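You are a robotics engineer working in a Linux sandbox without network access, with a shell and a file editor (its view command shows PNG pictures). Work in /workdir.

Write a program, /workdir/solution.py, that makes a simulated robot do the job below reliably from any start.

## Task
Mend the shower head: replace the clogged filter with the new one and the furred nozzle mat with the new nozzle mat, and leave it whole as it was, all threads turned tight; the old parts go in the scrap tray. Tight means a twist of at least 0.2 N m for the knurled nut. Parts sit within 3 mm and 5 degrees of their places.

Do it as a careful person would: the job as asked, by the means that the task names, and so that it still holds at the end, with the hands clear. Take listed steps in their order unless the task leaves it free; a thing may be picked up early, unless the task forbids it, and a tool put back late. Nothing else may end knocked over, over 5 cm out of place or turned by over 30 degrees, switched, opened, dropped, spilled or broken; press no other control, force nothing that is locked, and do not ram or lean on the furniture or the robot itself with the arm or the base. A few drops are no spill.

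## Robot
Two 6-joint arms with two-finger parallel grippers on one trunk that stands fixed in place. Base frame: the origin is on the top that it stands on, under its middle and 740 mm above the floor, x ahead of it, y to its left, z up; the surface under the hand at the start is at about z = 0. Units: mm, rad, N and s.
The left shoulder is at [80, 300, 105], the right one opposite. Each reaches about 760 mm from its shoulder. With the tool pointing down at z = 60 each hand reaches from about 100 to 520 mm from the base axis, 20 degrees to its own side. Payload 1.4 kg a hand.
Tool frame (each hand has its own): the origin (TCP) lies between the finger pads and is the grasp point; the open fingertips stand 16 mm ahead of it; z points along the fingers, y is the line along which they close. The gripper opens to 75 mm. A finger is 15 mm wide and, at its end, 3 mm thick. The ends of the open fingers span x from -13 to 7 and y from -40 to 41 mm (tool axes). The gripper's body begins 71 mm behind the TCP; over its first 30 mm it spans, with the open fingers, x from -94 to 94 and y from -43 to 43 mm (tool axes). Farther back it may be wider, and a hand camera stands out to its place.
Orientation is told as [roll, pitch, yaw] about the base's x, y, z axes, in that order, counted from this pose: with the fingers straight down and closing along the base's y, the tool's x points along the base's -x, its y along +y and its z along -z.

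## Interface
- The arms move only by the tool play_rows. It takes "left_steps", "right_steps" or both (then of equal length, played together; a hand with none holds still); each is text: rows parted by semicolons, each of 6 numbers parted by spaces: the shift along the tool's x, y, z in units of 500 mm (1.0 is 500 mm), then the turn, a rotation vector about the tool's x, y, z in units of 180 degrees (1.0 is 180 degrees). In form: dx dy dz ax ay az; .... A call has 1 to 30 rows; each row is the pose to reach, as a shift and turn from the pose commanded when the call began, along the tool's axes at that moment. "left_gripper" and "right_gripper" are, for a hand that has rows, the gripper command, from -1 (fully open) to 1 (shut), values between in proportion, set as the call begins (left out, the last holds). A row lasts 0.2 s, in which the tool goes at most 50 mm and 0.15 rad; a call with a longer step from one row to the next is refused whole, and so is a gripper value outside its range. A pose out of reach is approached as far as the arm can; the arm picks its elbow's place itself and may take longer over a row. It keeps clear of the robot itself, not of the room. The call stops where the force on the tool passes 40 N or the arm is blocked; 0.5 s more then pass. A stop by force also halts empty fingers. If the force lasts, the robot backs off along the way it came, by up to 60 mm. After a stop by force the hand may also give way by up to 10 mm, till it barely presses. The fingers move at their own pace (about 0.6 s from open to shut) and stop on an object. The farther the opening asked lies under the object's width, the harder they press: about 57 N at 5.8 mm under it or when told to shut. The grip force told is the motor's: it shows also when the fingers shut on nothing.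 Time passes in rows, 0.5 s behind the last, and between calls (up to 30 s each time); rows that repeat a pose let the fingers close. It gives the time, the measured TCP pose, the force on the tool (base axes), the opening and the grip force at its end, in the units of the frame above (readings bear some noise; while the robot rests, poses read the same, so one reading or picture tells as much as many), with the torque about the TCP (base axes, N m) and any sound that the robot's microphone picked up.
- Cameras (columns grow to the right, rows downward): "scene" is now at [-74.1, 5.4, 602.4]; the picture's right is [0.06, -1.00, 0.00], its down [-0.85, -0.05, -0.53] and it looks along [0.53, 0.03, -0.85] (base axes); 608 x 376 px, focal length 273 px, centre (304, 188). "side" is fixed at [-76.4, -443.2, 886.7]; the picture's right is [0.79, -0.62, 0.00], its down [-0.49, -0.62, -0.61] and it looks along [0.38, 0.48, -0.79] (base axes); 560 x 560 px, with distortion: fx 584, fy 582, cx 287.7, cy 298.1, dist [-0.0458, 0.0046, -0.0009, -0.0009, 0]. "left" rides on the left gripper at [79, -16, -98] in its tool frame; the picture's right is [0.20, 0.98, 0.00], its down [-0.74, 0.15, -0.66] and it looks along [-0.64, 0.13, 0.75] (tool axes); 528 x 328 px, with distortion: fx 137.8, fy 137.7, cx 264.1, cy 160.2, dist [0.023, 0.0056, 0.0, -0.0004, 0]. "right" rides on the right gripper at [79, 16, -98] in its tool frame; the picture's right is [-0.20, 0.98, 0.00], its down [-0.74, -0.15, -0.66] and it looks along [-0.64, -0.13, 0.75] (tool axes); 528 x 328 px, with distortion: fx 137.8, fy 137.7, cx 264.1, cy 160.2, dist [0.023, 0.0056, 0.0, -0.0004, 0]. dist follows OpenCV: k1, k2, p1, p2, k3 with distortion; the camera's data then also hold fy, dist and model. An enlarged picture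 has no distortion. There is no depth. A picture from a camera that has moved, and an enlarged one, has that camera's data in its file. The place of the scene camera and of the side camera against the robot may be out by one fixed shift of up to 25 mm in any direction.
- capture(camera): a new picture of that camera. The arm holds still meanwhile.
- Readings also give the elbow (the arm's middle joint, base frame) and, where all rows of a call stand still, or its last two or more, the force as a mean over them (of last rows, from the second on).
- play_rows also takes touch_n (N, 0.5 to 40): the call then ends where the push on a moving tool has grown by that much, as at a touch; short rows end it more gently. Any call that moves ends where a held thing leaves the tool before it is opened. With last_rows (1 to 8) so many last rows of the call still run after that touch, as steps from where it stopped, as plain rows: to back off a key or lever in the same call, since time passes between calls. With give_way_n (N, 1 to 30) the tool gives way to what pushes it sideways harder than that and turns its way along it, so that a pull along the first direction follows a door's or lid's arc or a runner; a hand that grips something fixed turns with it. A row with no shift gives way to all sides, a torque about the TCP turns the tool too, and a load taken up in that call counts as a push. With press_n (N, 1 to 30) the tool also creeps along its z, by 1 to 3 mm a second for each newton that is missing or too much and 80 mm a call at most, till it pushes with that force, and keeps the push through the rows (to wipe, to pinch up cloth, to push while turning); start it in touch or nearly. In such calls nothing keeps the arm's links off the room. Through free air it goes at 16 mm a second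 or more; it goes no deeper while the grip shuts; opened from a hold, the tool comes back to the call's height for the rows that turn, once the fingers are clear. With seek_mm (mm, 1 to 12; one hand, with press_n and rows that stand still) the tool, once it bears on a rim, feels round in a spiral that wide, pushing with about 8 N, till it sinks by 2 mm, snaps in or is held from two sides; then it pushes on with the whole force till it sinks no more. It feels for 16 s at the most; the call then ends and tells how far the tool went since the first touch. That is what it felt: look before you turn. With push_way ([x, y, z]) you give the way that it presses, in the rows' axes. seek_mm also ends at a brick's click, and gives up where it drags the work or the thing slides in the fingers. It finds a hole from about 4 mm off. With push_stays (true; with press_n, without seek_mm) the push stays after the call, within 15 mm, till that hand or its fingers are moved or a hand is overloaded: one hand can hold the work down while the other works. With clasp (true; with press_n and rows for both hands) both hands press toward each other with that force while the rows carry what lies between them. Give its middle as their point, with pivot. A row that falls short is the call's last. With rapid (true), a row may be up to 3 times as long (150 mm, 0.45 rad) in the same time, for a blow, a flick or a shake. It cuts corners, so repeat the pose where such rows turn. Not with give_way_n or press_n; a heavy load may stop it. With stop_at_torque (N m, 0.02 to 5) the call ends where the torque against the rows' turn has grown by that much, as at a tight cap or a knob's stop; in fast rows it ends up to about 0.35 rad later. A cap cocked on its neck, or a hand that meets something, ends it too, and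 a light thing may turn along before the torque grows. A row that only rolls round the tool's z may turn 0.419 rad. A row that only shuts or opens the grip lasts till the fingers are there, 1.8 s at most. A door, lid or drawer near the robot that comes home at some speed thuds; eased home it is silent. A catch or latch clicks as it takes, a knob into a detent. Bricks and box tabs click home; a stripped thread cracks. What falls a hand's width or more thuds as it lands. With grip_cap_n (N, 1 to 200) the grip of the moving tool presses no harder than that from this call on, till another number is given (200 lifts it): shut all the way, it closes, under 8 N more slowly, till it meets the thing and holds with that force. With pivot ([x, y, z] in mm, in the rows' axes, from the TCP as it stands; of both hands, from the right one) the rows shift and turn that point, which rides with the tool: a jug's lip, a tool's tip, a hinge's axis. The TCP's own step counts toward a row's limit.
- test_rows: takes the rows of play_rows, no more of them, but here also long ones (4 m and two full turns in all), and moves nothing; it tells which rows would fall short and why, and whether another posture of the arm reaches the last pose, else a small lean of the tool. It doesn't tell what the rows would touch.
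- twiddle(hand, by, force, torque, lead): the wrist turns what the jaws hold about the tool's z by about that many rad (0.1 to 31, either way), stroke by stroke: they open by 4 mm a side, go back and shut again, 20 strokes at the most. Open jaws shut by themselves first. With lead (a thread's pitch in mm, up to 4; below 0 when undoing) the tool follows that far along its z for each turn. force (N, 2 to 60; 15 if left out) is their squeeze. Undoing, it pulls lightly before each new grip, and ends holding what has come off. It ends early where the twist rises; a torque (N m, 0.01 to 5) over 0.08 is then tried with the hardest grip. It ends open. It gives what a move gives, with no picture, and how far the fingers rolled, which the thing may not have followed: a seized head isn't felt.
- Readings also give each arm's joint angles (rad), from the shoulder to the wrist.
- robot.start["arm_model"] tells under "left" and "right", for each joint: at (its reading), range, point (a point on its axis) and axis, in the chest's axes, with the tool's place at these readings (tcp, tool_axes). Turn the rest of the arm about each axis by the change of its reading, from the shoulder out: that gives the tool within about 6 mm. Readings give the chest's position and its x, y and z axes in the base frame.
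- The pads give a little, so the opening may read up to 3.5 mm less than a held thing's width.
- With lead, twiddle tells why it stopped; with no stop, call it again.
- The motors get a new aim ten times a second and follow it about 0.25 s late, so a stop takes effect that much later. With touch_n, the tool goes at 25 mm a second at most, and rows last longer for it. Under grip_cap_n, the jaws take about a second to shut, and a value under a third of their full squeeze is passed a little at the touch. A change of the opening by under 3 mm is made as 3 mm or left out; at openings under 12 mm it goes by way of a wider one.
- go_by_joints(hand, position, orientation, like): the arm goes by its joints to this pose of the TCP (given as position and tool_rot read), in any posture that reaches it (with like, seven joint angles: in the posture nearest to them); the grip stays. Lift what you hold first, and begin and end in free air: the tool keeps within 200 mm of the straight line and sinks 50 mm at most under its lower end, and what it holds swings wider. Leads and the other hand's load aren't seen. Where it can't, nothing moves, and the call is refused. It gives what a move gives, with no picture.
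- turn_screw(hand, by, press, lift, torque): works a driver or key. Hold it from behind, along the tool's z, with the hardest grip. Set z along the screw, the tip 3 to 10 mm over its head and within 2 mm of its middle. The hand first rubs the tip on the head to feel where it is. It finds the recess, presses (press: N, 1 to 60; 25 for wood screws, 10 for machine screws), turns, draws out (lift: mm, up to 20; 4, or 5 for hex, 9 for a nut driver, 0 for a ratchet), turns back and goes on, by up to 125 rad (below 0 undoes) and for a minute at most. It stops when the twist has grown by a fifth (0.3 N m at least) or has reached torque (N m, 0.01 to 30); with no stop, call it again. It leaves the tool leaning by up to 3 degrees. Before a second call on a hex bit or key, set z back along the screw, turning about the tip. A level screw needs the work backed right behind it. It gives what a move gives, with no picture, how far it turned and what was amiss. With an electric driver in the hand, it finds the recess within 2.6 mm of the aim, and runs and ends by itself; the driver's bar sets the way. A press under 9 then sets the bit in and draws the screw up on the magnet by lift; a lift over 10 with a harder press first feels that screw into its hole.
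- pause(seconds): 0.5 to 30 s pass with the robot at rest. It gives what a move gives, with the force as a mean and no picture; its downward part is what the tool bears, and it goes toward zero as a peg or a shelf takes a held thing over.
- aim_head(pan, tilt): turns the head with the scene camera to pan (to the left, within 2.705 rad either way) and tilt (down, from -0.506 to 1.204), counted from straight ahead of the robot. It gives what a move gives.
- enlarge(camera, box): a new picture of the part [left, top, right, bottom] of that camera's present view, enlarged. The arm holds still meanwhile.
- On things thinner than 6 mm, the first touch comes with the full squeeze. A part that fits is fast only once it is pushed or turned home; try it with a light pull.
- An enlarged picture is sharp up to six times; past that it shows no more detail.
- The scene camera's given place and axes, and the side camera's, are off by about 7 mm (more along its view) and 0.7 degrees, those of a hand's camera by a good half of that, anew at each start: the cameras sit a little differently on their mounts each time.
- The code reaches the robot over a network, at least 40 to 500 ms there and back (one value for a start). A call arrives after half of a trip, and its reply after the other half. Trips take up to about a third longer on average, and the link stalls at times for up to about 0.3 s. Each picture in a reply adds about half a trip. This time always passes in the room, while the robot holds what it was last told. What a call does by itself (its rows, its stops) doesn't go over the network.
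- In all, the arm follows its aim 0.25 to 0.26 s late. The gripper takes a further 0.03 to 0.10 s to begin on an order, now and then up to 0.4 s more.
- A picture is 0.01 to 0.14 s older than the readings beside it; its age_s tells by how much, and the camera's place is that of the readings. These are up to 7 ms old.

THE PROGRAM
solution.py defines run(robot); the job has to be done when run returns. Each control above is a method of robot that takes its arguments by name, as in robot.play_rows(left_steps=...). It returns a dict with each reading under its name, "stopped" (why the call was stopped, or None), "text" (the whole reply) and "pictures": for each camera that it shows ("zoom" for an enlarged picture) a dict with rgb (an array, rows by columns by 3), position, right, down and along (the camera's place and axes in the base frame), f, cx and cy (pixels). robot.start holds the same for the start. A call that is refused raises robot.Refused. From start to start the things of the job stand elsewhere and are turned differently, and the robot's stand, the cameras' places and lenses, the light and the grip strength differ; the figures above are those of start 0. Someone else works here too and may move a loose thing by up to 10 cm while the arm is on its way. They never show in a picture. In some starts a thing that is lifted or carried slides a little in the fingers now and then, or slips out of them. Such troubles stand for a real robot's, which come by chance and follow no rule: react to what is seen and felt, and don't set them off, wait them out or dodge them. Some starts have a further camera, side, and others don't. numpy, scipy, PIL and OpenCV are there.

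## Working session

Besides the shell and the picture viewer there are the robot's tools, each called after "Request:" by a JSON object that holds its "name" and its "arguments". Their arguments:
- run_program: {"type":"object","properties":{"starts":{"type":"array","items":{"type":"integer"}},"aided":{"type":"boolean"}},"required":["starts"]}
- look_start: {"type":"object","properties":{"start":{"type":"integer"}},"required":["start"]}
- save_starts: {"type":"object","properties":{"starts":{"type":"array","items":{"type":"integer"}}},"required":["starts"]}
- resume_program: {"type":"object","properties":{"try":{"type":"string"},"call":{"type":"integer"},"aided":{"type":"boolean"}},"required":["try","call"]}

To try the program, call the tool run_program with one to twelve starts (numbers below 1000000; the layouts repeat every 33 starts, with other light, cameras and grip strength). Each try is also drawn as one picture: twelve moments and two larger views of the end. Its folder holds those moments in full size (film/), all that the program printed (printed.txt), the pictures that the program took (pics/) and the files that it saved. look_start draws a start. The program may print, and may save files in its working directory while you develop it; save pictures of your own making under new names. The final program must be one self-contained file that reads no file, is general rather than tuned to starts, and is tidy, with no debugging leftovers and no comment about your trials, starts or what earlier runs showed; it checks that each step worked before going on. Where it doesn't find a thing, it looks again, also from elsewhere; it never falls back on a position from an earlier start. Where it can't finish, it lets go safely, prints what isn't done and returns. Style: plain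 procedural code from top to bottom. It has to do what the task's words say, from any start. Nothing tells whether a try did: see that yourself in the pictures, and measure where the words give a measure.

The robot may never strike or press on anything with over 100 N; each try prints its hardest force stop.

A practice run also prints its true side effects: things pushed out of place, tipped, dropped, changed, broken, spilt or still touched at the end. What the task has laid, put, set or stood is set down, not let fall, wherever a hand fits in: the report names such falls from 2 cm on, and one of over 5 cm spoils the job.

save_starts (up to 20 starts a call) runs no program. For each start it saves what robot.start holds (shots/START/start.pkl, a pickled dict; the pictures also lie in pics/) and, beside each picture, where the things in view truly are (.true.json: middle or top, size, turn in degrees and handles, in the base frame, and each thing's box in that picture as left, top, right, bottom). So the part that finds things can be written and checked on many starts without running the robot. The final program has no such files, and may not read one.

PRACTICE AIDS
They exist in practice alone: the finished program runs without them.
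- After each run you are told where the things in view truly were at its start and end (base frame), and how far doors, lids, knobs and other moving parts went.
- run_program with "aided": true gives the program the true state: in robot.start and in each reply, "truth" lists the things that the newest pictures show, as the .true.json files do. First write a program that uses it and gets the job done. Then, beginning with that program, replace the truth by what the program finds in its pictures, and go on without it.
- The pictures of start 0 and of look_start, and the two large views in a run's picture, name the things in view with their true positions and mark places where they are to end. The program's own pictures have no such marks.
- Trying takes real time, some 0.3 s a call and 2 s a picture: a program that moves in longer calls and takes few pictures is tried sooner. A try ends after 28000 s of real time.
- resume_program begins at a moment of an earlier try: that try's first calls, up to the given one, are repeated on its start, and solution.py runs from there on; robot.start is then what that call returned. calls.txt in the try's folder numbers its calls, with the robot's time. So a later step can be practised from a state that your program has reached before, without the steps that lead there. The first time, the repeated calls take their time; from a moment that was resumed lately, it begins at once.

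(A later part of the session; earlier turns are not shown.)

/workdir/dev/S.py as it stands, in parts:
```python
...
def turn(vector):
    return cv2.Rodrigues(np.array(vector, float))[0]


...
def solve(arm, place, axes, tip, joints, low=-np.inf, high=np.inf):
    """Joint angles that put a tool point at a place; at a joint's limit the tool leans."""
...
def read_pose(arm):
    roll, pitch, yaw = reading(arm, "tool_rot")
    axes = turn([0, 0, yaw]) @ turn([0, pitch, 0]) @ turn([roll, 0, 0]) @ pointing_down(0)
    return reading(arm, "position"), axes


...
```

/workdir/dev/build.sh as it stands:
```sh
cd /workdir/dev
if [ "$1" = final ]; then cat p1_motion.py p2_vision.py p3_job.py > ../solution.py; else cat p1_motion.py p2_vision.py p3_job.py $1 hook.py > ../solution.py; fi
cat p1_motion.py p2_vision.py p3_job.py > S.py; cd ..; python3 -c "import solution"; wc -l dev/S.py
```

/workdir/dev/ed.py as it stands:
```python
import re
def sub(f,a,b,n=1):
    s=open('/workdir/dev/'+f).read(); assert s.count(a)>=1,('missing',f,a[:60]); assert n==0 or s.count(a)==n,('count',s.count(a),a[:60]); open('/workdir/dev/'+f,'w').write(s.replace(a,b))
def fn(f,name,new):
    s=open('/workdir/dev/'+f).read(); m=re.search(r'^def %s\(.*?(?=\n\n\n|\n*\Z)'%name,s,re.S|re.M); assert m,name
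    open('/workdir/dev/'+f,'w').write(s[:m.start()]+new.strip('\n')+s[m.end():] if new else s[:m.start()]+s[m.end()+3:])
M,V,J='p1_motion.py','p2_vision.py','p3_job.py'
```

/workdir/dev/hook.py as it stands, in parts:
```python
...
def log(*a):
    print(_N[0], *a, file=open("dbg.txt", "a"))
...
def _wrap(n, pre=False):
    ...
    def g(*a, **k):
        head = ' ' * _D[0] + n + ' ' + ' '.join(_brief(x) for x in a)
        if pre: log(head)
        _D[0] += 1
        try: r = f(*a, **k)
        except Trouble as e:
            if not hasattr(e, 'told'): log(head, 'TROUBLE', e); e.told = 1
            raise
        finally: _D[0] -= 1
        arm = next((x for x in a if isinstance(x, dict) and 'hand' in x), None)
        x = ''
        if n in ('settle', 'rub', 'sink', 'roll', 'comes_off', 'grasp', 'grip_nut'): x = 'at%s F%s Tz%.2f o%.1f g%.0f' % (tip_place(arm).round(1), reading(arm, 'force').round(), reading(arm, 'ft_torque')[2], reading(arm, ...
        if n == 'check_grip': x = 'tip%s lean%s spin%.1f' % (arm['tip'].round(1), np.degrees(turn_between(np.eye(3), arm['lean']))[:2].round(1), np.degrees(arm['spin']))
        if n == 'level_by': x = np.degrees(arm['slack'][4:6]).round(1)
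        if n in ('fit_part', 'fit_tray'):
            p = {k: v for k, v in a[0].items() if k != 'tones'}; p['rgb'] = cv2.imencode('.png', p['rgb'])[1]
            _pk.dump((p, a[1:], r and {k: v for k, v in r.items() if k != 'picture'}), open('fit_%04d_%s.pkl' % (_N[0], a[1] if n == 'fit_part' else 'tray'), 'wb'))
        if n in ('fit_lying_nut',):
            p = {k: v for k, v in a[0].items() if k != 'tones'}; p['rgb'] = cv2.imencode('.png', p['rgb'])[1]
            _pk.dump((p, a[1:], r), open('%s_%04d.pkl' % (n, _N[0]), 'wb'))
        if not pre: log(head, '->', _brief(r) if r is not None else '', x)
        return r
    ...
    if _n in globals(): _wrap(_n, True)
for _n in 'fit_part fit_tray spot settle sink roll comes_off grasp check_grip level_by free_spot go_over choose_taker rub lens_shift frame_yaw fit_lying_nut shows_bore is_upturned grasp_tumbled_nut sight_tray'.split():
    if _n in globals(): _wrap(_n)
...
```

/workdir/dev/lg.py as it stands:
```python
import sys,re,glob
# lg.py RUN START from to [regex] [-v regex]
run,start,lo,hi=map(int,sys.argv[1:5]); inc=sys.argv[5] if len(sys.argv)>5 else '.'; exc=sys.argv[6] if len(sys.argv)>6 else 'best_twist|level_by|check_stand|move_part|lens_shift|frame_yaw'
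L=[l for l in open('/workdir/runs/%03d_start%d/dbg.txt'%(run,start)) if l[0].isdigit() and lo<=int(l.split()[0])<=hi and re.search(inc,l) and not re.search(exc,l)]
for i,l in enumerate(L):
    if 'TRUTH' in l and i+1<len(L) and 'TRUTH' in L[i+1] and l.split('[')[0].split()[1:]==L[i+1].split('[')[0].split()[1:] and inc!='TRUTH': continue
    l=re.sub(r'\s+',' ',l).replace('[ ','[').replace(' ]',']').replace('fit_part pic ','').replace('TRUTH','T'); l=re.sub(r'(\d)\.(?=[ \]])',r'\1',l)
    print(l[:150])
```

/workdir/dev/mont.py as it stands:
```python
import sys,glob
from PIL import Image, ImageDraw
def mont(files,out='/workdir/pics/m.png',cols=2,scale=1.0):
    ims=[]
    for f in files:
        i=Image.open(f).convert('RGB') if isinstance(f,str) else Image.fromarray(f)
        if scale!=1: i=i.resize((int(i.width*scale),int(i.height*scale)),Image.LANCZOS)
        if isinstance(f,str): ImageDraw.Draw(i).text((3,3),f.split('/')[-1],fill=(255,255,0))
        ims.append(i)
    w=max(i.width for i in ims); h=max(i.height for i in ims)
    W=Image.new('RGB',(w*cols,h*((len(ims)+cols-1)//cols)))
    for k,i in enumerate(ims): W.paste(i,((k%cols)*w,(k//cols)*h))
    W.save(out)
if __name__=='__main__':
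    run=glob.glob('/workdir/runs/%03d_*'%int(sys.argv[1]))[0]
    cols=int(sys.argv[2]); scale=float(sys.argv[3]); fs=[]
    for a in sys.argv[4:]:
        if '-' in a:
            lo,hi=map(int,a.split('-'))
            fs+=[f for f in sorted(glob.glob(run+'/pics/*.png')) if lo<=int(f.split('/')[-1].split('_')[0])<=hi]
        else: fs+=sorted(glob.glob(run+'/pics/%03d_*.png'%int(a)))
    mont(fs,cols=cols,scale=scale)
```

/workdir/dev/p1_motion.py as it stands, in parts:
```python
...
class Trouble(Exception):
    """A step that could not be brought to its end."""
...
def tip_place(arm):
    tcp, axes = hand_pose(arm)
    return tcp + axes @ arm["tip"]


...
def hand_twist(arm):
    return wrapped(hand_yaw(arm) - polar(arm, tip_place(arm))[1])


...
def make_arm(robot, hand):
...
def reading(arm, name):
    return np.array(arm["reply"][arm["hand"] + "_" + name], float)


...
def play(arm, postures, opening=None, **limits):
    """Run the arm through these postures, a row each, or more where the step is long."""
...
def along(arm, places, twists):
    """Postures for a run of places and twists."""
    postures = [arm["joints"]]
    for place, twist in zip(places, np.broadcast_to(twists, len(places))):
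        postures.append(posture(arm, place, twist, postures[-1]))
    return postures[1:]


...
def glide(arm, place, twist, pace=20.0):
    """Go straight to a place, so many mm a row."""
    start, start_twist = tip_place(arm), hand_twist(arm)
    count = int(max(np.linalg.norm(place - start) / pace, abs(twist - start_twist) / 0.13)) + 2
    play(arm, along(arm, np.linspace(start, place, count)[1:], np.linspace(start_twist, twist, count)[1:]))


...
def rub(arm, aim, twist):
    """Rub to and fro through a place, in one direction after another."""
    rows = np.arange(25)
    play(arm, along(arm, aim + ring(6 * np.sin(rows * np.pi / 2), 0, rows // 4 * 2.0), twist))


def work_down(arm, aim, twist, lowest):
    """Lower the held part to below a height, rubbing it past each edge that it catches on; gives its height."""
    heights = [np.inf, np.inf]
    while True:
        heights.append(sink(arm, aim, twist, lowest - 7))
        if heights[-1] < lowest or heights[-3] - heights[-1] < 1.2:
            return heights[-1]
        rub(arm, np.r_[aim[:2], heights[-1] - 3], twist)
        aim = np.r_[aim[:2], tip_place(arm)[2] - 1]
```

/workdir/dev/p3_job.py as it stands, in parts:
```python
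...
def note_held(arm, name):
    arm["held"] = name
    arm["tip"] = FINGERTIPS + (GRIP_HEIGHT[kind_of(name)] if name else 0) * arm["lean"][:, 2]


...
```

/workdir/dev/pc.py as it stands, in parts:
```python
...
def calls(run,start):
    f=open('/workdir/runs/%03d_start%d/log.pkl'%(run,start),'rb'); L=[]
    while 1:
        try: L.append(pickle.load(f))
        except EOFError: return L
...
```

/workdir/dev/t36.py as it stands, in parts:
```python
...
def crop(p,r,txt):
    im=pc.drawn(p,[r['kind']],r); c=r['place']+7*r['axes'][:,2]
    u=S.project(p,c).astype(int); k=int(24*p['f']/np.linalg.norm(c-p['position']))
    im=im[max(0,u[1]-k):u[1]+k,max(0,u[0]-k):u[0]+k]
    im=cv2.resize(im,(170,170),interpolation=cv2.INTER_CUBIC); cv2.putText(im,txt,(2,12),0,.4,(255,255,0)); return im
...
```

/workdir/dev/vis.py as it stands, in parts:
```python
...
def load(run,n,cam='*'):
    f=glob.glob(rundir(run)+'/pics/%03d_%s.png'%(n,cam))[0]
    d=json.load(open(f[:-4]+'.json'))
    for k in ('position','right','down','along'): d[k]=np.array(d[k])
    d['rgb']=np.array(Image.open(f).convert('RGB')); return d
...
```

```bash
cd /workdir/dev && python3 lg.py 28 20 425 600 'TRUTH face|check_grip|mount|frame_yaw|STOP|start_nut' xx | head -40;  python3 lg.py 28 27 145 229 . 'level_by|lens_shift|frame_yaw|rated' | head -84
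```

```text
426 move_part frame mount 
441 T face frame [68, -504, 27, 120, 0] 
442 frame_yaw fit[72.6 -501.3 21.6] tilt[0.3 0.6] 0.73 -> 1.56 
442 check_grip R -> tip[1.2 -0.4 23.9] lean[0.2 -0.5] spin243.0 
442 mount R 
444 T face frame [202, -52, 146, -83, 0] 
445 frame_yaw fit[201.9 -52.4 139] tilt[-0.2 0.3] 0.71 -> 0.14 
445 check_grip R -> tip[1.5 -0 23.7] lean[0.3 -0.2] spin15.8 
463 T face frame [202, -52, 89, -91, 0] 
482 check_grip R -> tip[1.3 -0.4 18.3] lean[0 0] spin15.8 
482 start_nut R 
566 STOPPED stopped in row 20 (right hand): the torque grew by the amount asked; the commanded pose is now the measured one 
566 roll R (1.50 -1.50) (99.50 99.50) TROUBLE the right arm came to a halt: stopped in row 20 (right hand): the torque grew by the amount asked; the c
571 STOPPED stopped in row 3 (right hand): the torque grew by the amount asked; the commanded pose is now the measured one 
571 roll R (1.50 -1.50) (99.50 99.50) TROUBLE the right arm came to a halt: stopped in row 3 (right hand): the torque grew by the amount asked; the co
146 sink L [308 328 18] 1.32 -30.00 -> 0.74 at[307.7 328.5 1.1] F[-4 -2 1] Tz-0.02 o25.5 g57 
147 T knurled nut [326, 315, 8, 29, 0] 
148 move_part frame set_aside 
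148 choose_taker L frame -> L 
148 take_off L frame 
148 check_stand L 
151 bowl [280.3 65.3 71.3] 4 0 -> fit[284.6 62.4 70.9] tilt[2.6 0.7] 0.28 
151 mat [280.3 65.3 81.3] 4 0 -> fit[285 61.4 80.9] tilt[2.4 3.6] 0.37 
151 frame [280.3 65.3 84.3] 4 0 -> fit[281.2 65.6 84.4] tilt[-0.2 -0.2] 0.71 
151 mat [280.3 65.3 100.3] 4 0 -> fit[277.3 62.2 99.7] tilt[-3.2 0.3] 0.44 
151 frame [280.3 65.3 88.3] 4 0 -> fit[281.2 65.6 84.4] tilt[-0.2 -0.3] 0.72 
154 settle L [280.7 65.5 112.9] 1.20 1.50 -> at[280.7 64.3 112.3] F[1 -1 -0] Tz0.01 o52.5 g0 
156 settle L [280.7 65.5 92.9] 1.20 1.00 -> at[281 65.4 92.7] F[0 -1 1] Tz0.00 o52.5 g0 
157 T face frame [291, 54, 89, -90, 0] 
157 T furred nozzle mat [291, 54, 85, -90, 0] 
157 grasp L frame [280.7 65.5 92.9] 1.20 -> at[281.2 65 92.3] F[-0 0 -1] Tz0.02 o32.6 g56 
158 T face frame [291, 54, 111, -90, 0] 
158 T furred nozzle mat [291, 54, 86, -90, 0] 
162 T face frame [290, 54, 114, -90, 0] 
162 settle L [280.7 65.5 107.9] 1.20 0.80 -> at[280.8 64.9 108.4] F[1 -1 0] Tz0.01 o32.6 g56 
167 T face frame [290, 56, 117, -90, 0] 
167 settle L [280.7 65.5 112.9] 1.20 0.80 -> at[280.9 66.6 112] F[0 -0 -0] Tz-0.01 o32.6 g57 
170 T face frame [290, 54, 125, -90, 0] 
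170 settle L [280.7 65.5 117.9] 1.20 0.80 -> at[281.4 65.6 119.4] F[2 -2 1] Tz0.00 o32.6 g57 
171 T face frame [290, 54, 145, -90, 1] 
171 set_aside L 
172 free_spot frame (L) -> [372 420 0] 
174 T face frame [390, 407, 144, -24, 2] 
174 go_over L frame [372 420 0] -> 1.17 
175 frame [370.7 420.2 138.6] 12 8 -> fit[370.2 418.8 139.4] tilt[-0.2 0.1] 0.70 
175 check_grip L -> tip[1.9 0.4 23.7] lean[-0.1 -0.1] spin-21.9 
183 T face frame [390, 408, 9, -24, 1] 
184 sink L [372 420 18] 1.17 -30.00 -> 3.88 at[370.8 420.1 4.2] F[-1 -0 -0] Tz-0.04 o32.6 g57 
185 T face frame [391, 408, 8, -24, 0] 
186 move_part old mat scrap 
186 choose_taker R old mat -> R 
186 take_off R old mat 
186 check_stand R 
189 mat [282.7 65.8 78] 60 20 -> fit[284.5 87.2 90.2] tilt[5.7 -5] 0.86 
191 mat [257.4 55.3 88.7] 16 8 -> fit[257.9 55.3 89.5] tilt[0 -0.1] 0.81 
194 bowl [257.6 55.2 79.5] 4 0 -> fit[259.8 53.5 79.9] tilt[0.1 -0.1] 0.46 
194 mat [257.6 55.2 89.5] 4 0 -> fit[258.6 54.2 89.4] tilt[0 -0.1] 0.82 
194 frame [257.6 55.2 92.5] 4 0 -> fit[260.1 59.5 93] tilt[-5.2 1.3] 0.29 
194 mat [257.6 55.2 108.5] 4 0 -> fit[257.4 57 108.3] tilt[-2.1 -2.4] 0.35 
194 frame [257.6 55.2 96.5] 4 0 -> fit[250.4 58.4 103.3] tilt[1.2 0.5] 0.36 
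199 settle R [257.6 55.2 115] -1.20 1.50 -> at[256.9 54.5 114.5] F[1 0 0] Tz0.00 o41.1 g0 
204 settle R [257.6 55.2 95] -1.20 1.00 -> at[257.8 53.5 95.2] F[0 1 0] Tz0.01 o41.1 g0 
205 T furred nozzle mat [291, 54, 86, -88, 0] 
205 grasp R old mat [257.6 55.2 95] -1.20 -> at[257.7 56.5 95] F[-1 0 -1] Tz-0.03 o22.6 g57 
206 T furred nozzle mat [291, 55, 106, -82, 1] 
206 STOPPED stopped in row 13 (right hand): the force on the tool passed its limit at 40 N (the readings are from after the stop); the commanded pose 
206 take_off R old mat TROUBLE the right arm came to a halt: stopped in row 13 (right hand): the force on the tool passed its limit at 40 N (the readi
206 recover old mat 
206 scrap R 
208 T furred nozzle mat [291, 55, 106, -79, 1] 
208 STOPPED stopped in row 4 (right hand): the force on the tool passed its limit at 44 N (the readings are from after the stop); the commanded pose i
208 go_over R old mat [233.2 -105.2 -4] TROUBLE the right arm came to a halt: stopped in row 4 (right hand): the force on the tool passed its limit at
208 recover old mat 
208 scrap R 
210 T furred nozzle mat [291, 55, 106, -76, 1] 
210 STOPPED stopped in row 4 (right hand): the force on the tool passed its limit at 42 N (the readings are from after the stop); the commanded pose i
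210 go_over R old mat [233.2 -105.2 -4] TROUBLE the right arm came to a halt: stopped in row 4 (right hand): the force on the tool passed its limit at
210 recover old mat 
210 scrap R 
212 T furred nozzle mat [292, 55, 107, -59, 2] 
212 STOPPED stopped in row 4 (right hand): the force on the tool passed its limit at 55 N (the readings are from after the stop); the commanded pose i
212 go_over R old mat [233.2 -105.2 -4] TROUBLE the right arm came to a halt: stopped in row 4 (right hand): the force on the tool passed its limit at
212 recover old mat 
212 scrap R 
214 T furred nozzle mat [292, 55, 106, -57, 1] 
214 STOPPED stopped in row 4 (right hand): the force on the tool passed its limit at 51 N (the readings are from after the stop); the commanded pose i
214 go_over R old mat [233.2 -105.2 -4] TROUBLE the right arm came to a halt: stopped in row 4 (right hand): the force on the tool passed its limit at
214 recover old mat 
214 scrap R 
216 T furred nozzle mat [292, 55, 107, -54, 1] 
216 STOPPED stopped in row 4 (right hand): the force on the tool passed its limit at 48 N (the readings are from after the stop); the commanded pose i
216 go_over R old mat [233.2 -105.2 -4] TROUBLE the right arm came to a halt: stopped in row 4 (right hand): the force on the tool passed its limit at
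216 recover old mat 
216 scrap R 
218 T furred nozzle mat [292, 55, 105, -52, 1] 
218 STOPPED stopped in row 4 (right hand): the force on the tool passed its limit at 45 N (the readings are from after the stop); the commanded pose i
218 go_over R old mat [233.2 -105.2 -4] TROUBLE the right arm came to a halt: stopped in row 4 (right hand): the force on the tool passed its limit at
218 recover old mat 
218 scrap R 
```

```bash
cd /workdir/dev && python3 lg.py 28 20 0 470 'TRUTH face|frame_yaw|sink|rub' xx | head -30; cat > t41.py <<'E'
import pc,numpy as np
L=pc.calls(28,27)
for n,name,k,r in L:
    if 204<=n<=229 and name=='play_rows':print(n,r['right_position'],r['right_tool_rot'],r['right_force'],r['right_ft_torque'],r['right_opening'],(r['stopped'] or '')[:18], [l[:200] for l in r['text'].split('\n') if 'back' in l or 'gave' in l][:1] if n<209 else '')
E
python3 t41.py
```

```text
1 T face frame [202, -52, 89, -96, 0] 
42 frame_yaw fit[202.7 -53.1 81.9] tilt[-0.4 0.2] 0.81 -> 2.01 
157 sink R [388 -420 18] 1.46 -30.00 -> -0.58 at[387.7 -420.1 -0.3] F[-3 2 0] Tz-0.02 o25.6 g53 
187 T face frame [71, -505, 50, 120, 1] 
188 frame_yaw fit[72.6 -502.1 43.9] tilt[0.7 0.5] 0.75 -> 1.58 
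196 T face frame [68, -505, 8, 120, 0] 
197 sink R [72 -504 18] -1.17 -30.00 -> 2.22 at[71.5 -502.6 2.4] F[-1 2 1] Tz0.07 o35.0 g53 
228 sink R [235.5 -303.2 22.1] -1.17 -26.00 -> 4.99 at[235.1 -301.6 5.4] F[2 -0 -1] Tz0.01 o23.0 g53 
258 sink R [269.6 -230.4 22] -1.89 -26.00 -> 2.00 at[269.6 -228.7 2.3] F[-2 -1 -0] Tz0.02 o42.8 g53 
292 sink R [340 -492 23.8] -1.46 -30.00 -> 2.00 at[339.8 -491.7 2.5] F[-1 -2 0] Tz-0.02 o40.3 g48 
324 sink R [202.3 -52.9 113.7] -1.20 67.16 -> 99.56 at[201.8 -53.2 99.9] F[0 1 0] Tz-0.01 o39.9 g54 
325 rub R [202.3 -52.9 96.6] -1.20 -> at[201.8 -53.1 95.3] F[1 3 1] Tz0.00 o39.9 g53 
336 sink R [202.3 -52.9 94.3] -1.20 67.16 -> 70.47 at[201.1 -53.1 70.8] F[-0 -1 -0] Tz0.01 o39.7 g53 
375 sink L [184 112 18] 0.44 -30.00 -> 3.87 at[183.8 111.9 4.2] F[-1 1 0] Tz0.00 o22.6 g53 
412 sink R [202.3 -52.9 113.6] -1.08 76.15 -> 98.39 at[202.4 -53.6 98.6] F[-0 -0 0] Tz-0.03 o23.0 g53 
413 rub R [202.3 -52.9 95.4] -1.08 -> at[202.1 -52.9 94.3] F[1 1 0] Tz0.00 o23.0 g53 
421 sink R [202.3 -52.9 93.3] -1.08 76.15 -> 79.40 at[202.6 -53.9 79.7] F[-2 -2 -1] Tz-0.03 o23.0 g53 
441 T face frame [68, -504, 27, 120, 0] 
442 frame_yaw fit[72.6 -501.3 21.6] tilt[0.3 0.6] 0.73 -> 1.56 
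444 T face frame [202, -52, 146, -83, 0] 
445 frame_yaw fit[201.9 -52.4 139] tilt[-0.2 0.3] 0.71 -> 0.14 
455 T face frame [201, -53, 103, -91, 1] 
455 sink R [202.2 -53 101.6] -1.41 77.27 -> 96.00 at[202.1 -53.3 96.3] F[-0 -1 -0] Tz-0.02 o32.7 g53 
456 T face frame [202, -52, 98, -91, 0] 
456 rub R [202.2 -53 93] -1.41 -> at[203.6 -53.2 91.7] F[-2 -2 -2] Tz-0.07 o32.7 g54 
461 T face frame [202, -52, 89, -91, 1] 
462 sink R [202.2 -53 90.7] -1.41 77.27 -> 82.79 at[202.8 -52.9 82.9] F[-0 -0 -0] Tz-0.02 o32.7 g53 
463 T face frame [202, -52, 89, -91, 0] 
204 [278.3, 78.9, 110.0] [0.108, -0.066, -0.145] [0.2, 0.6, 0.0] [-0.01, -0.01, 0.01] 41.1  []
205 [278.0, 81.8, 110.2] [0.119, -0.068, -0.14] [-0.7, 0.1, -1.4] [-0.04, 0.0, -0.03] 22.6  []
206 [279.5, 82.1, 131.0] [0.126, -0.089, -0.044] [1.8, 2.0, 0.7] [0.11, -0.02, 0.1] 22.6 stopped in row 13  []
208 [279.6, 82.1, 130.7] [0.124, -0.099, 0.012] [1.4, 3.5, 2.0] [0.08, -0.02, 0.03] 22.6 stopped in row 4 ( []
210 [279.4, 82.2, 131.1] [0.12, -0.114, 0.061] [3.3, 3.0, 1.9] [0.06, 0.02, 0.06] 22.6 stopped in row 4 ( 
212 [278.6, 81.7, 129.6] [0.107, -0.129, 0.136] [4.2, 4.3, -0.4] [0.91, -0.7, 0.01] 21.5 stopped in row 4 ( 
214 [282.4, 82.5, 131.6] [0.106, -0.148, 0.169] [2.2, 4.3, 2.1] [0.13, -0.03, 0.09] 21.5 stopped in row 4 ( 
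216 [282.0, 82.6, 132.9] [0.106, -0.154, 0.213] [3.6, 4.1, 2.7] [0.11, -0.01, 0.06] 21.5 stopped in row 4 ( 
218 [281.9, 83.0, 130.7] [0.099, -0.157, 0.262] [3.5, 3.4, 2.2] [0.13, -0.02, 0.07] 21.5 stopped in row 4 ( 
220 [281.8, 83.1, 130.3] [0.094, -0.161, 0.307] [3.2, 3.7, 1.9] [0.11, -0.03, 0.05] 21.5 stopped in row 4 ( 
222 [279.9, 82.8, 128.7] [0.082, -0.164, 0.351] [0.7, 2.0, 0.9] [0.42, -0.26, 0.02] 21.5 stopped in row 4 ( 
224 [281.2, 83.2, 130.1] [0.082, -0.173, 0.382] [1.8, 2.5, 1.1] [0.1, -0.03, 0.08] 21.5 stopped in row 4 ( 
227 [281.3, 83.2, 130.5] [0.08, -0.176, 0.424] [3.8, 4.4, 3.4] [0.13, -0.04, 0.05] 21.5 stopped in row 4 ( 
228 [281.1, 82.9, 130.1] [0.079, -0.175, 0.416] [-0.2, -1.7, -0.6] [0.24, -0.15, 0.06] 21.5  
229 [281.1, 82.9, 130.1] [0.079, -0.175, 0.413] [-0.1, -1.9, -0.5] [0.29, -0.18, 0.04] 21.5  
```

```bash
cd /workdir/runs/028_start27 && ls film | head -20; python3 -c "
from PIL import Image
im=Image.open('film.png'); print(im.size)"; sed -n 206,209p calls.txt | cut -c1-400; cd /workdir/dev; python3 - <<'E'
import pc
for n,name,k,r in pc.calls(28,27):
    if n in(206,208): print([l for l in r['text'].split('\n') if not l.startswith(('left','right_','chest','head'))]); print(k['right_steps'].split(';')[:5])
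E
```

```text
00_0s.png
01_21s.png
02_44s.png
03_69s.png
04_101s.png
05_137s.png
06_171s.png
07_216s.png
08_271s.png
09_355s.png
10_421s.png
11_496s.png
(1280, 1000)
206 472.6 s play_rows
207 473.1 s test_rows
208 474.5 s play_rows
209 475.2 s test_rows
['t: 472.6', "right joints allow a turn about the tool's z of: [0.873, -3.142]", 'stops so far: 1, the hardest at 40 N', 'stopped in row 13 (right hand): the force on the tool passed its limit at 40 N (the readings are from after the stop); the commanded pose is now the measured one']
['-0.0001335 0.0031858 -0.0055938 -0.0000347 0.0000567 -0.0003895', '-0.0005688 0.0036679 -0.0114909 -0.0000321 0.0000523 -0.0003596', '-0.0010041 0.0041501 -0.0173880 -0.0000294 0.0000480 -0.0003297', '-0.0014394 0.0046322 -0.0232851 -0.0000267 0.0000436 -0.0002998', '-0.0018747 0.0051144 -0.0291822 -0.0000241 0.0000393 -0.0002699']
['t: 474.5', "right joints allow a turn about the tool's z of: [1.047, -3.142]", 'stops so far: 2, the hardest at 44 N', 'stopped in row 4 (right hand): the force on the tool passed its limit at 44 N (the readings are from after the stop); the commanded pose is now the measured one']
['-0.0000000 0.0000000 -0.0000000 0.0000000 0.0000000 -0.0000000', '-0.0017634 0.0024834 -0.0196049 -0.0000001 -0.0000001 0.0000000', '-0.0035010 0.0048913 -0.0393676 -0.0006550 -0.0003334 0.0000702', '-0.0049502 0.0064740 -0.0607946 -0.0082799 -0.0042009 0.0008898', '-0.0049502 0.0064740 -0.0607946 -0.0082799 -0.0042009 0.0008898']
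```

```bash
cd /workdir/runs/028_start27 && python3 -c "
from PIL import Image
im=Image.open('film.png'); im.crop((0,560,1280,1000)).save('/workdir/pics/m.png')"
```

```text
(no output)
```

View /workdir/pics/m.png

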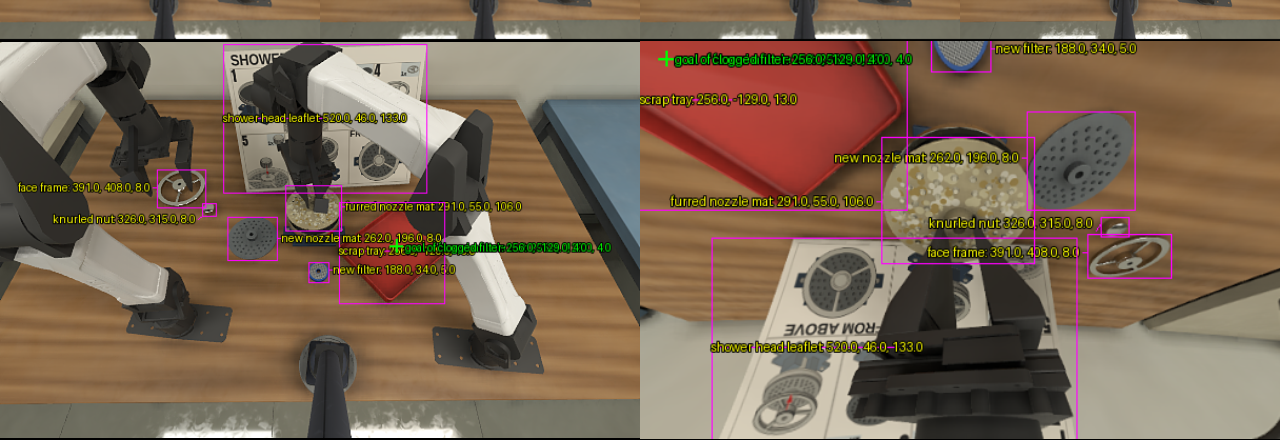

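```bash
cd /workdir/dev && ls /workdir/runs/028_start27/pics | sed -n '1,3p;12,16p'
cat > e9.py <<'E'
from ed import *
sub(M,'''        aim = np.r_[aim[:2], tip_place(arm)[2] - 1]
''','''        aim = np.r_[aim[:2], tip_place(arm)[2] - 1]


def work_up(arm, aim, twist):
    """Raise the held part to a place right over it; where it catches, ease it back and rub it past."""
    for _ in range(16):
        height = min(tip_place(arm)[2] + 11, aim[2])
        glide(arm, np.r_[aim[:2], height], twist, 3)
        if height - tip_place(arm)[2] > 6:
            for rise in (-5, 8):
                rub(arm, np.r_[aim[:2], tip_place(arm)[2] + rise], twist)
        elif height == aim[2]:
            return
    raise Trouble("the %s does not come free" % arm["held"])
''')
E
python3 e9.py; grep -n "level_by R" /workdir/runs/028_start27/dbg.txt; cat > x5.py <<'E'


def run(robot):
    model = _pk.load(open('/workdir/shots/27/start.pkl', 'rb')) if 0 else None
    import pickle
    f = open('/workdir/runs/028_start27/log.pkl', 'rb'); first = pickle.load(f)[3]
    st = {**first, **robot.start}; st['pictures'] = {c: {**p, 'rgb': np.zeros((328, 528, 3), np.uint8)} for c, p in first['pictures'].items()}
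    robot.start = st
    arm = make_arm(robot, 'right'); arm['slack'][4:6] = np.radians(SLACK); note_held(arm, 'old mat')
    log('at', tip_place(arm), hand_twist(arm))
    work_up(arm, np.array([257.6, 55.2, 131.]), -1.2)
    log('at', tip_place(arm), hand_twist(arm))
E
```

```text
000_left.json
000_left.png
000_right.json
008_zoom.png
010_zoom.json
010_zoom.png
017_zoom.json
017_zoom.png
174:189    level_by R fit[284.5  87.2  90.2] tilt[ 5.7 -5. ] 0.86 -> [257.4  55.3  88.7] [ 7.6 -0.6]
176:191    level_by R fit[257.9  55.3  89.5] tilt[ 0.  -0.1] 0.81 -> [257.6  55.2  89.5] [ 7.7 -0.6]
```

```bash
cd /workdir/dev && sed -i "s/SLACK/[7.7, -0.6]/; /model = _pk/d" x5.py && sed -i "s/'fit_part fit_tray spot settle/'work_up fit_part fit_tray spot settle/; s/('settle', 'rub', 'sink',/('work_up', 'settle', 'rub', 'sink',/" hook.py && sh build.sh x5.py
```

```text
1469 dev/S.py
```

Request:
{"name": "resume_program", "arguments": {"try": "028_start27", "call": 206, "aided": true}}

```text
start 27: the program crashed; ended at 474 s after 1 calls; force stops 2, the hardest at 40 N; side effects: rose old mat is still touched; picture: runs/029_start27/film.png
truly, at the start (base frame, mm): new filter middle [188.0, 34.0, 5.0], turned -96.0 degrees; new nozzle mat middle [262.0, 196.0, 8.0], turned -83.0 degrees; face frame middle [291.0, 54.0, 89.0], turned -84.0 degrees; knurled nut middle [291.0, 54.0, 105.0], turned -84.0 degrees; furred nozzle mat middle [291.0, 54.0, 85.0], turned -84.0 degrees; scrap tray top [256.0, -129.0, 4.0], turned -45.0 degrees; scrap tray middle [256.0, -129.0, 13.0], turned -45.0 degrees; shower head leaflet middle [520.0, 46.0, 133.0], turned -81.0 degrees
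truly, at the end (base frame, mm): new filter middle [188.0, 34.0, 5.0], turned -96.0 degrees; new nozzle mat middle [262.0, 196.0, 8.0], turned -83.0 degrees; face frame middle [391.0, 408.0, 8.0], turned -24.0 degrees; knurled nut middle [326.0, 315.0, 8.0], turned 29.0 degrees; furred nozzle mat middle [292.0, 55.0, 105.0], turned -82.0 degrees; scrap tray top [256.0, -129.0, 4.0], turned -45.0 degrees; scrap tray middle [256.0, -129.0, 13.0], turned -45.0 degrees; shower head leaflet middle [520.0, 46.0, 133.0], turned -81.0 degrees
Traceback (most recent call last):
  File "solution.py", line 1511, in run
    _run(_Spy(robot))
    ~~~~^^^^^^^^^^^^^
  File "solution.py", line 1479, in run
    work_up(arm, np.array([257.6, 55.2, 131.]), -1.2)
    ~~~~~~~^^^^^^^^^^^^^^^^^^^^^^^^^^^^^^^^^^^^^^^^^^
  File "solution.py", line 1531, in g
    try: r = f(*a, **k)
             ~^^^^^^^^^
  File "solution.py", line 291, in work_up
    glide(arm, np.r_[aim[:2], height], twist, 3)
    ~~~~~^^^^^^^^^^^^^^^^^^^^^^^^^^^^^^^^^^^^^^^
  File "solution.py", line 239, in glide
    play(arm, along(arm, np.linspace(start, place, count)[1:], np.linspace(start_twist, twist, count)[1:]))
    ~~~~^^^^^^^^^^^^^^^^^^^^^^^^^^^^^^^^^^^^^^^^^^^^^^^^^^^^^^^^^^^^^^^^^^^^^^^^^^^^^^^^^^^^^^^^^^^^^^^^^^^
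  File "solution.py", line 215, in play
    raise Trouble("the %s arm came to a halt: %s" % (arm["hand"], reply["stopped"] or "out of reach"))
<run_path>.Trouble: the right arm came to a halt: stopped in row 4 (right hand): the force on the tool passed its limit at 40 N (the readings are from after the stop); the commanded pose is now the measured one
```

```bash
cd /workdir/dev && python3 - <<'E'
s=open('x5.py').read().split("    log('at'")[0]
s+='''    def step(p):
        try: play(arm, along(arm, [np.array(p, float)] * 3, -1.15))
        except Trouble as e: pass
        log('to', p, tip_place(arm).round(1), reading(arm, 'force'), reading(arm, 'ft_torque'), reading(arm, 'joint angles'))
    z = round(tip_place(arm)[2])
    for dz in (0, -3, -6, -9, -6, -3, 0, 2, 4, 6, 8, 10, 12, 14, 16, 18, 20): step([257.6, 55.2, z + dz])
'''
open('x5.py','w').write(s)
E
sh build.sh x5.py
```

```text
1469 dev/S.py
```

Request:
{"name": "resume_program", "arguments": {"try": "028_start27", "call": 206, "aided": true}}

```text
start 27: the program ran to its end; ended at 495 s after 17 calls; force stops 8, the hardest at 48 N; side effects: rose old mat is still touched; picture: runs/030_start27/film.png
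truly, at the start (base frame, mm): new filter middle [188.0, 34.0, 5.0], turned -96.0 degrees; new nozzle mat middle [262.0, 196.0, 8.0], turned -83.0 degrees; face frame middle [291.0, 54.0, 89.0], turned -84.0 degrees; knurled nut middle [291.0, 54.0, 105.0], turned -84.0 degrees; furred nozzle mat middle [291.0, 54.0, 85.0], turned -84.0 degrees; scrap tray top [256.0, -129.0, 4.0], turned -45.0 degrees; scrap tray middle [256.0, -129.0, 13.0], turned -45.0 degrees; shower head leaflet middle [520.0, 46.0, 133.0], turned -81.0 degrees
truly, at the end (base frame, mm): new filter middle [188.0, 34.0, 5.0], turned -96.0 degrees; new nozzle mat middle [262.0, 196.0, 8.0], turned -83.0 degrees; face frame middle [391.0, 408.0, 8.0], turned -24.0 degrees; knurled nut middle [326.0, 315.0, 8.0], turned 29.0 degrees; furred nozzle mat middle [291.0, 55.0, 106.0], turned -80.0 degrees; scrap tray top [256.0, -129.0, 4.0], turned -45.0 degrees; scrap tray middle [256.0, -129.0, 13.0], turned -45.0 degrees; shower head leaflet middle [520.0, 46.0, 133.0], turned -81.0 degrees
```

```bash
cd /workdir/dev && python3 lg.py 30 27 0 100 . xx
```

```text
1 T new filter [188, 34, 5, -96, 0] 
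1 T new nozzle mat [262, 196, 8, -83, 0] 
1 T face frame [391, 408, 8, -24, 0] 
1 T knurled nut [326, 315, 8, 29, 0] 
1 T furred nozzle mat [291, 55, 106, -85, 1] 
1 T scrap tray [256, -129, 13, -45, 0] 
1 to [257.6, 55.2, 110] [258.4 55.4 110] [-5.9 -9.6 -4.6] [0.74 -0.47 -0.07] [0.97 0.65 0 0.94 1.42 1.58 1.05] 
2 T furred nozzle mat [291, 55, 105, -85, 0] 
2 to [257.6, 55.2, 107] [258.8 56.4 109.5] [1.3 0.2 1] [0.11 -0.04 0.05] [0.97 0.65 0 0.94 1.41 1.58 1.06] 
3 T furred nozzle mat [291, 55, 105, -85, 1] 
3 to [257.6, 55.2, 104] [258.7 56.5 108.8] [0.5 3 4.1] [-0.02 -0.09 0.02] [0.97 0.65 0 0.94 1.41 1.58 1.06] 
4 to [257.6, 55.2, 101] [258.6 56.4 108.5] [1.2 1.5 3.7] [-0.05 -0.07 0.06] [0.97 0.64 0 0.96 1.39 1.58 1.06] 
5 to [257.6, 55.2, 104] [258.4 56.1 108.5] [-0.4 -0.8 1.1] [0.03 -0.08 0.02] [0.97 0.64 0 0.96 1.39 1.58 1.06] 
6 T furred nozzle mat [291, 54, 105, -85, 0] 
6 to [257.6, 55.2, 107] [258.1 55.2 108.6] [-1.4 -2.1 -1.8] [0.04 -0.03 0.02] [0.97 0.64 0 0.95 1.41 1.58 1.06] 
7 T furred nozzle mat [292, 55, 105, -85, 0] 
7 to [257.6, 55.2, 110] [258.2 55.5 108.8] [-6 -11.7 -5] [0.5 -0.33 -0.03] [0.97 0.65 0 0.94 1.42 1.58 1.06] 
8 to [257.6, 55.2, 112] [258.5 55.2 108.8] [-6.9 -10.6 -4.6] [0.65 -0.43 -0.08] [0.96 0.65 0 0.94 1.42 1.58 1.05] 
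9 to [257.6, 55.2, 114] [258.5 54.9 108.9] [-9 -12.9 -5.7] [0.83 -0.61 -0.08] [0.96 0.65 0 0.94 1.42 1.58 1.04] 
10 T furred nozzle mat [292, 55, 105, -83, 0] 
10 to [257.6, 55.2, 116] [258.5 54.7 108.8] [-13.7 -19.8 -8.5] [1.38 -1.02 -0.09] [0.96 0.65 0 0.93 1.42 1.58 1.02] 
11 T furred nozzle mat [291, 55, 105, -81, 1] 
11 STOPPED stopped in row 2 (right hand): the force on the tool passed its limit at 40 N (the readings are from after the stop); the commanded pose is
11 to [257.6, 55.2, 118] [259 56.9 109.2] [2 2 1.3] [0.09 0 0.05] [0.97 0.66 0 0.93 1.41 1.58 0.99] 
12 T furred nozzle mat [291, 55, 105, -82, 1] 
12 STOPPED stopped in row 3 (right hand): the force on the tool passed its limit at 40 N (the readings are from after the stop); the commanded pose is
12 to [257.6, 55.2, 120] [259.2 56.9 109.2] [2 1.6 2.3] [0.07 0 0.07] [0.97 0.65 0 0.93 1.41 1.58 1] 
13 T furred nozzle mat [291, 55, 105, -81, 1] 
13 STOPPED stopped in row 3 (right hand): the force on the tool passed its limit at 40 N (the readings are from after the stop); the commanded pose is
13 to [257.6, 55.2, 122] [259.3 56.8 109.2] [3.3 4.5 4.2] [0.08 -0.04 0.07] [0.97 0.65 0 0.93 1.41 1.58 0.99] 
14 STOPPED stopped in row 3 (right hand): the force on the tool passed its limit at 45 N (the readings are from after the stop); the commanded pose is
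14 to [257.6, 55.2, 124] [259.5 56.5 109.2] [2.5 1.6 0.7] [0.08 -0.03 0.06] [0.97 0.66 0 0.93 1.41 1.59 0.99] 
15 T furred nozzle mat [291, 55, 106, -80, 1] 
15 STOPPED stopped in row 3 (right hand): the force on the tool passed its limit at 40 N (the readings are from after the stop); the commanded pose is
15 to [257.6, 55.2, 126] [259.4 56.6 109.6] [2.2 1.3 1.5] [0.1 -0.01 0.07] [0.97 0.65 0 0.93 1.41 1.58 0.98] 
16 T furred nozzle mat [291, 55, 105, -80, 1] 
16 STOPPED stopped in row 2 (right hand): the force on the tool passed its limit at 41 N (the readings are from after the stop); the commanded pose is
16 to [257.6, 55.2, 128] [259.4 56.5 109.3] [0.8 1.3 -0.1] [0.08 -0.08 0.05] [0.97 0.66 0 0.92 1.41 1.59 0.97] 
17 T furred nozzle mat [291, 55, 106, -80, 1] 
17 STOPPED stopped in row 3 (right hand): the force on the tool passed its limit at 48 N (the readings are from after the stop); the commanded pose is
17 to [257.6, 55.2, 130] [259.4 56.6 109.8] [2.6 1.2 0.9] [0.07 -0.02 0.03] [0.97 0.66 0 0.92 1.41 1.59 0.97] 
```

```bash
cd /workdir/dev && cat > t41.py <<'E'
import pc,numpy as np,glob,re
np.set_printoptions(precision=3,suppress=True); R=[]
for d in sorted(glob.glob('/workdir/runs/02[0-8]_start*')):
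    run,st=d.split('/')[-1].split('_start')
    try: L=pc.calls(int(run),int(st))
    except Exception: continue
    T=open(d+'/dbg.txt').read()
    for h in('left','right'):
        s=[float(x) for x in re.findall(r'level_by %s .*\[ *(-?[\d.]+) +-?[\d.]+ *\]$'%h[0].upper(),T,re.M)]
        if not s: continue
        J=np.array([r[h+'_joint angles'][4] for n,name,k,r in L if name=='play_rows' and h+'_steps' in k])
        R.append((np.median(s),J.max(),(J>J.max()-.006).sum(),run,st,h))
R.sort()
for r in R[::8]+R[-22:]: print('slack %.1f max %.3f n%d true %.3f'%(r[0],r[1],r[2],r[1]+np.radians(r[0])),*r[3:])
E
python3 t41.py
```

```text
slack -5.8 max 1.517 n2 true 1.416 023 12 right
slack -2.5 max 1.508 n2 true 1.464 028 10 left
slack -0.6 max 1.508 n4 true 1.498 023 21 right
slack 0.0 max 1.508 n3 true 1.508 023 21 left
slack 0.4 max 1.506 n2 true 1.513 020 39 left
slack 1.0 max 1.501 n2 true 1.518 023 24 left
slack 1.8 max 1.504 n2 true 1.535 024 31 left
slack 2.5 max 1.513 n9 true 1.557 028 26 left
slack 3.5 max 1.510 n4 true 1.571 027 43 right
slack 3.8 max 1.503 n4 true 1.569 024 25 right
slack 5.4 max 1.491 n1 true 1.585 028 20 left
slack 3.3 max 1.508 n1 true 1.566 023 19 left
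slack 3.5 max 1.503 n1 true 1.564 028 9 left
slack 3.5 max 1.510 n4 true 1.571 027 43 right
slack 3.7 max 1.489 n6 true 1.554 023 16 left
slack 3.7 max 1.504 n2 true 1.569 023 19 right
slack 3.7 max 1.504 n2 true 1.569 025 40 right
slack 3.8 max 1.497 n11 true 1.562 023 23 right
slack 3.8 max 1.499 n6 true 1.564 024 27 left
slack 3.8 max 1.499 n6 true 1.565 026 42 left
slack 3.8 max 1.501 n2 true 1.567 028 22 right
slack 3.8 max 1.503 n4 true 1.569 024 25 right
slack 3.8 max 1.501 n6 true 1.568 028 27 left
slack 4.0 max 1.508 n1 true 1.577 023 10 right
slack 4.2 max 1.504 n10 true 1.577 026 40 right
slack 4.2 max 1.508 n4 true 1.581 027 40 right
slack 4.3 max 1.508 n7 true 1.583 028 10 right
slack 4.7 max 1.491 n6 true 1.573 028 46 right
slack 5.0 max 1.489 n7 true 1.576 023 13 right
slack 5.4 max 1.491 n1 true 1.585 028 20 left
slack 5.7 max 1.491 n9 true 1.590 020 53 left
slack 5.7 max 1.515 n14 true 1.614 028 6 left
slack 7.7 max 1.485 n6 true 1.619 028 27 right
```

```bash
cd /workdir/dev && cat > t41.py <<'E'
import pc,numpy as np
L=pc.calls(28,27)
print(L[0][3]['arm_model']['right']['range'], L[0][3]['right_joint angles'])
for n,name,k,r in L:
    if name=='play_rows' and 'right_steps' in k and n<209 and (n>185 or n in(9,10,17)):print(n,r['right_position'],r['right_joint angles'],r['right_force'],r['right_ft_torque'],r['right_elbow'])
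for n,name,k,r in pc.calls(30,27)[1:12]:print(n,r['right_position'],r['right_joint angles'],r['right_force'],r['right_ft_torque'])
E
python3 t41.py
```

```text
[[-2.58309, 3.01942], [-1.53589, 2.05949], [0.0, 0.0], [0.03491, 3.05433], [-1.53589, 1.53589], [0.03491, 3.10669], [-2.05949, 2.05949]] [0.007, 0.424, 0.0, 1.29, 1.414, 1.564, 0.005]
188 [297.4, 81.7, 165.9] [0.923, 0.604, 0.0, 0.878, 1.415, 1.56, 1.112] [3.6, 4.3, 2.1] [0.2, -0.25, 0.01] [163.0, -164.1, 321.9]
190 [289.2, 96.8, 149.4] [0.962, 0.663, 0.0, 0.845, 1.412, 1.571, 1.103] [3.1, 3.1, 0.7] [0.29, -0.14, -0.02] [165.0, -150.2, 313.1]
192 [290.8, 98.9, 156.1] [0.962, 0.66, 0.0, 0.826, 1.414, 1.574, 1.105] [1.6, 1.6, -0.2] [0.31, -0.21, 0.02] [164.0, -151.0, 314.1]
193 [286.9, 98.2, 146.9] [0.972, 0.668, 0.0, 0.846, 1.414, 1.583, 1.105] [5.3, 7.2, 2.1] [0.17, -0.13, 0.02] [163.9, -148.2, 311.9]
195 [288.8, 98.4, 147.7] [0.969, 0.67, 0.0, 0.84, 1.412, 1.581, 1.105] [-1.8, -2.3, -2.3] [0.29, -0.22, 0.0] [163.9, -149.0, 312.1]
196 [289.4, 96.8, 134.7] [0.965, 0.653, 0.0, 0.92, 1.356, 1.583, 1.105] [3.8, 3.9, 2.4] [0.05, 0.01, 0.0] [162.7, -152.0, 314.9]
197 [281.2, 82.0, 132.4] [0.962, 0.642, 0.0, 0.941, 1.41, 1.581, 1.101] [1.1, 2.0, 1.1] [-0.01, 0.02, 0.01] [162.0, -154.1, 316.0]
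198 [277.9, 83.7, 127.3] [0.969, 0.654, 0.0, 0.941, 1.414, 1.583, 1.107] [0.6, 1.8, 0.5] [0.06, -0.05, 0.0] [162.0, -151.1, 314.1]
199 [277.3, 79.8, 129.6] [0.963, 0.639, 0.0, 0.956, 1.414, 1.58, 1.1] [0.9, 0.3, 0.1] [0.02, -0.04, 0.0] [160.9, -153.9, 317.1]
200 [275.2, 76.2, 107.6] [0.963, 0.62, 0.0, 1.077, 1.328, 1.58, 1.1] [3.9, 6.2, 2.3] [-0.06, 0.01, -0.01] [159.0, -158.0, 320.0]
201 [273.9, 77.2, 110.9] [0.967, 0.614, 0.0, 1.07, 1.335, 1.58, 1.101] [-2.4, -4.4, -1.7] [0.05, -0.03, 0.07] [158.1, -157.9, 321.0]
202 [279.2, 79.4, 109.3] [0.962, 0.623, 0.0, 1.065, 1.321, 1.581, 1.1] [2.0, 4.4, 1.6] [-0.08, 0.04, 0.02] [160.0, -157.0, 318.8]
203 [279.0, 81.4, 111.1] [0.965, 0.627, 0.0, 1.052, 1.326, 1.585, 1.1] [0.8, 0.8, -0.1] [-0.03, -0.02, -0.01] [158.9, -155.9, 319.0]
204 [278.3, 78.9, 110.0] [0.962, 0.627, 0.0, 1.056, 1.333, 1.581, 1.103] [0.2, 0.6, 0.0] [-0.01, -0.01, 0.01] [160.1, -156.8, 318.9]
205 [278.0, 81.8, 110.2] [0.965, 0.627, 0.0, 1.056, 1.323, 1.578, 1.101] [-0.7, 0.1, -1.4] [-0.04, 0.0, -0.03] [160.0, -156.0, 318.9]
206 [279.5, 82.1, 131.0] [0.969, 0.651, 0.0, 0.932, 1.407, 1.58, 1.005] [1.8, 2.0, 0.7] [0.11, -0.02, 0.1] [161.9, -152.0, 315.0]
208 [279.6, 82.1, 130.7] [0.97, 0.654, 0.0, 0.925, 1.403, 1.58, 0.951] [1.4, 3.5, 2.0] [0.08, -0.02, 0.03] [162.1, -151.0, 314.2]
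1 [278.7, 80.9, 130.6] [0.967, 0.649, 0.0, 0.935, 1.415, 1.581, 1.051] [-5.9, -9.6, -4.6] [0.74, -0.47, -0.07]
2 [279.1, 81.9, 130.2] [0.967, 0.651, 0.0, 0.935, 1.412, 1.581, 1.056] [1.3, 0.2, 1.0] [0.11, -0.04, 0.05]
3 [279.0, 82.0, 129.5] [0.967, 0.646, 0.0, 0.944, 1.405, 1.581, 1.061] [0.5, 3.0, 4.1] [-0.02, -0.09, 0.02]
4 [278.8, 81.8, 129.4] [0.967, 0.637, 0.0, 0.962, 1.393, 1.581, 1.061] [1.2, 1.5, 3.7] [-0.05, -0.07, 0.06]
5 [278.6, 81.5, 129.4] [0.967, 0.635, 0.0, 0.962, 1.393, 1.581, 1.061] [-0.4, -0.8, 1.1] [0.03, -0.08, 0.02]
6 [278.4, 80.7, 129.2] [0.967, 0.642, 0.0, 0.951, 1.405, 1.581, 1.061] [-1.4, -2.1, -1.8] [0.04, -0.03, 0.02]
7 [278.6, 81.1, 129.3] [0.967, 0.651, 0.0, 0.937, 1.415, 1.581, 1.061] [-6.0, -11.7, -5.0] [0.5, -0.33, -0.03]
8 [278.9, 80.8, 129.3] [0.965, 0.651, 0.0, 0.937, 1.415, 1.58, 1.054] [-6.9, -10.6, -4.6] [0.65, -0.43, -0.08]
9 [278.9, 80.5, 129.3] [0.965, 0.653, 0.0, 0.935, 1.415, 1.58, 1.045] [-9.0, -12.9, -5.7] [0.83, -0.61, -0.08]
10 [278.9, 80.2, 129.2] [0.965, 0.654, 0.0, 0.932, 1.415, 1.578, 1.025] [-13.7, -19.8, -8.5] [1.38, -1.02, -0.09]
11 [279.2, 82.3, 129.8] [0.969, 0.656, 0.0, 0.927, 1.407, 1.578, 0.988] [2.0, 2.0, 1.3] [0.09, 0.0, 0.05]
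```

```bash
cd /workdir/dev && cat > t41.py <<'E'
import pc,numpy as np,glob,re,S
from S import *
np.set_printoptions(precision=3,suppress=True,linewidth=200); R=[]
for d in sorted(glob.glob('/workdir/runs/02[3-8]_start*')):
    run,st=d.split('/')[-1].split('_start')
    L=pc.calls(int(run),int(st)); T=open(d+'/dbg.txt').read()
    class Rb: start={**L[0][3],'pictures':{c:{**p,'rgb':np.zeros((4,4,3),np.uint8)} for c,p in L[0][3]['pictures'].items()}}
    for h in('left','right'):
        s=[float(x) for x in re.findall(r'level_by %s .*\[ *(-?[\d.]+) +-?[\d.]+ *\]$'%h[0].upper(),T,re.M)]
        if not s: continue
        arm=make_arm(Rb,h); p,A=arm['aim']; D=[]
        for n,name,k,r in L:
            if name=='play_rows' and h+'_steps' in k:
                arm['reply']=r; v=np.array(k[h+'_steps'].split(';')[-1].split(),float)
                p,A=p+A@v[:3]*500,A@turn(v[3:]*np.pi)
                if r['stopped']: p,A=read_pose(arm); continue
                q=reading(arm,'joint angles')
                if q[4]>1.3: D.append((n,solve(arm,p,A,np.zeros(3),q)[4],q[4]))
        D=np.array(D); bad=D[(D[:,1]-D[:,2]>0.025)&(D[:,1]>1.47)]
        R.append((np.median(s),run,st,h,len(bad),bad[:,2].round(3)[:7],D[D[:,2].argmax()]))
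R.sort(key=lambda r:r[0])
for r in R:
    if r[4]>1 or r[0]>4: print('%.1f'%r[0],*r[1:])
E
python3 t41.py
```

```text
3.5 027 43 right 2 [1.478 1.478] [153.      1.504   1.51 ]
4.2 026 40 right 0 [] [158.      1.505   1.504]
4.2 027 40 right 0 [] [275.      1.503   1.508]
4.3 028 10 right 2 [1.47  1.471] [267.      1.5     1.508]
4.7 028 46 right 2 [1.477 1.438] [13.     1.486  1.491]
5.0 023 13 right 1 [1.477] [20.     1.486  1.489]
5.4 028 20 left 1 [1.449] [2.    1.486 1.491]
5.7 028 6 left 0 [] [24.     1.506  1.515]
7.7 028 27 right 6 [1.422 1.415 1.412 1.414 1.414 1.412] [12.     1.485  1.485]
```

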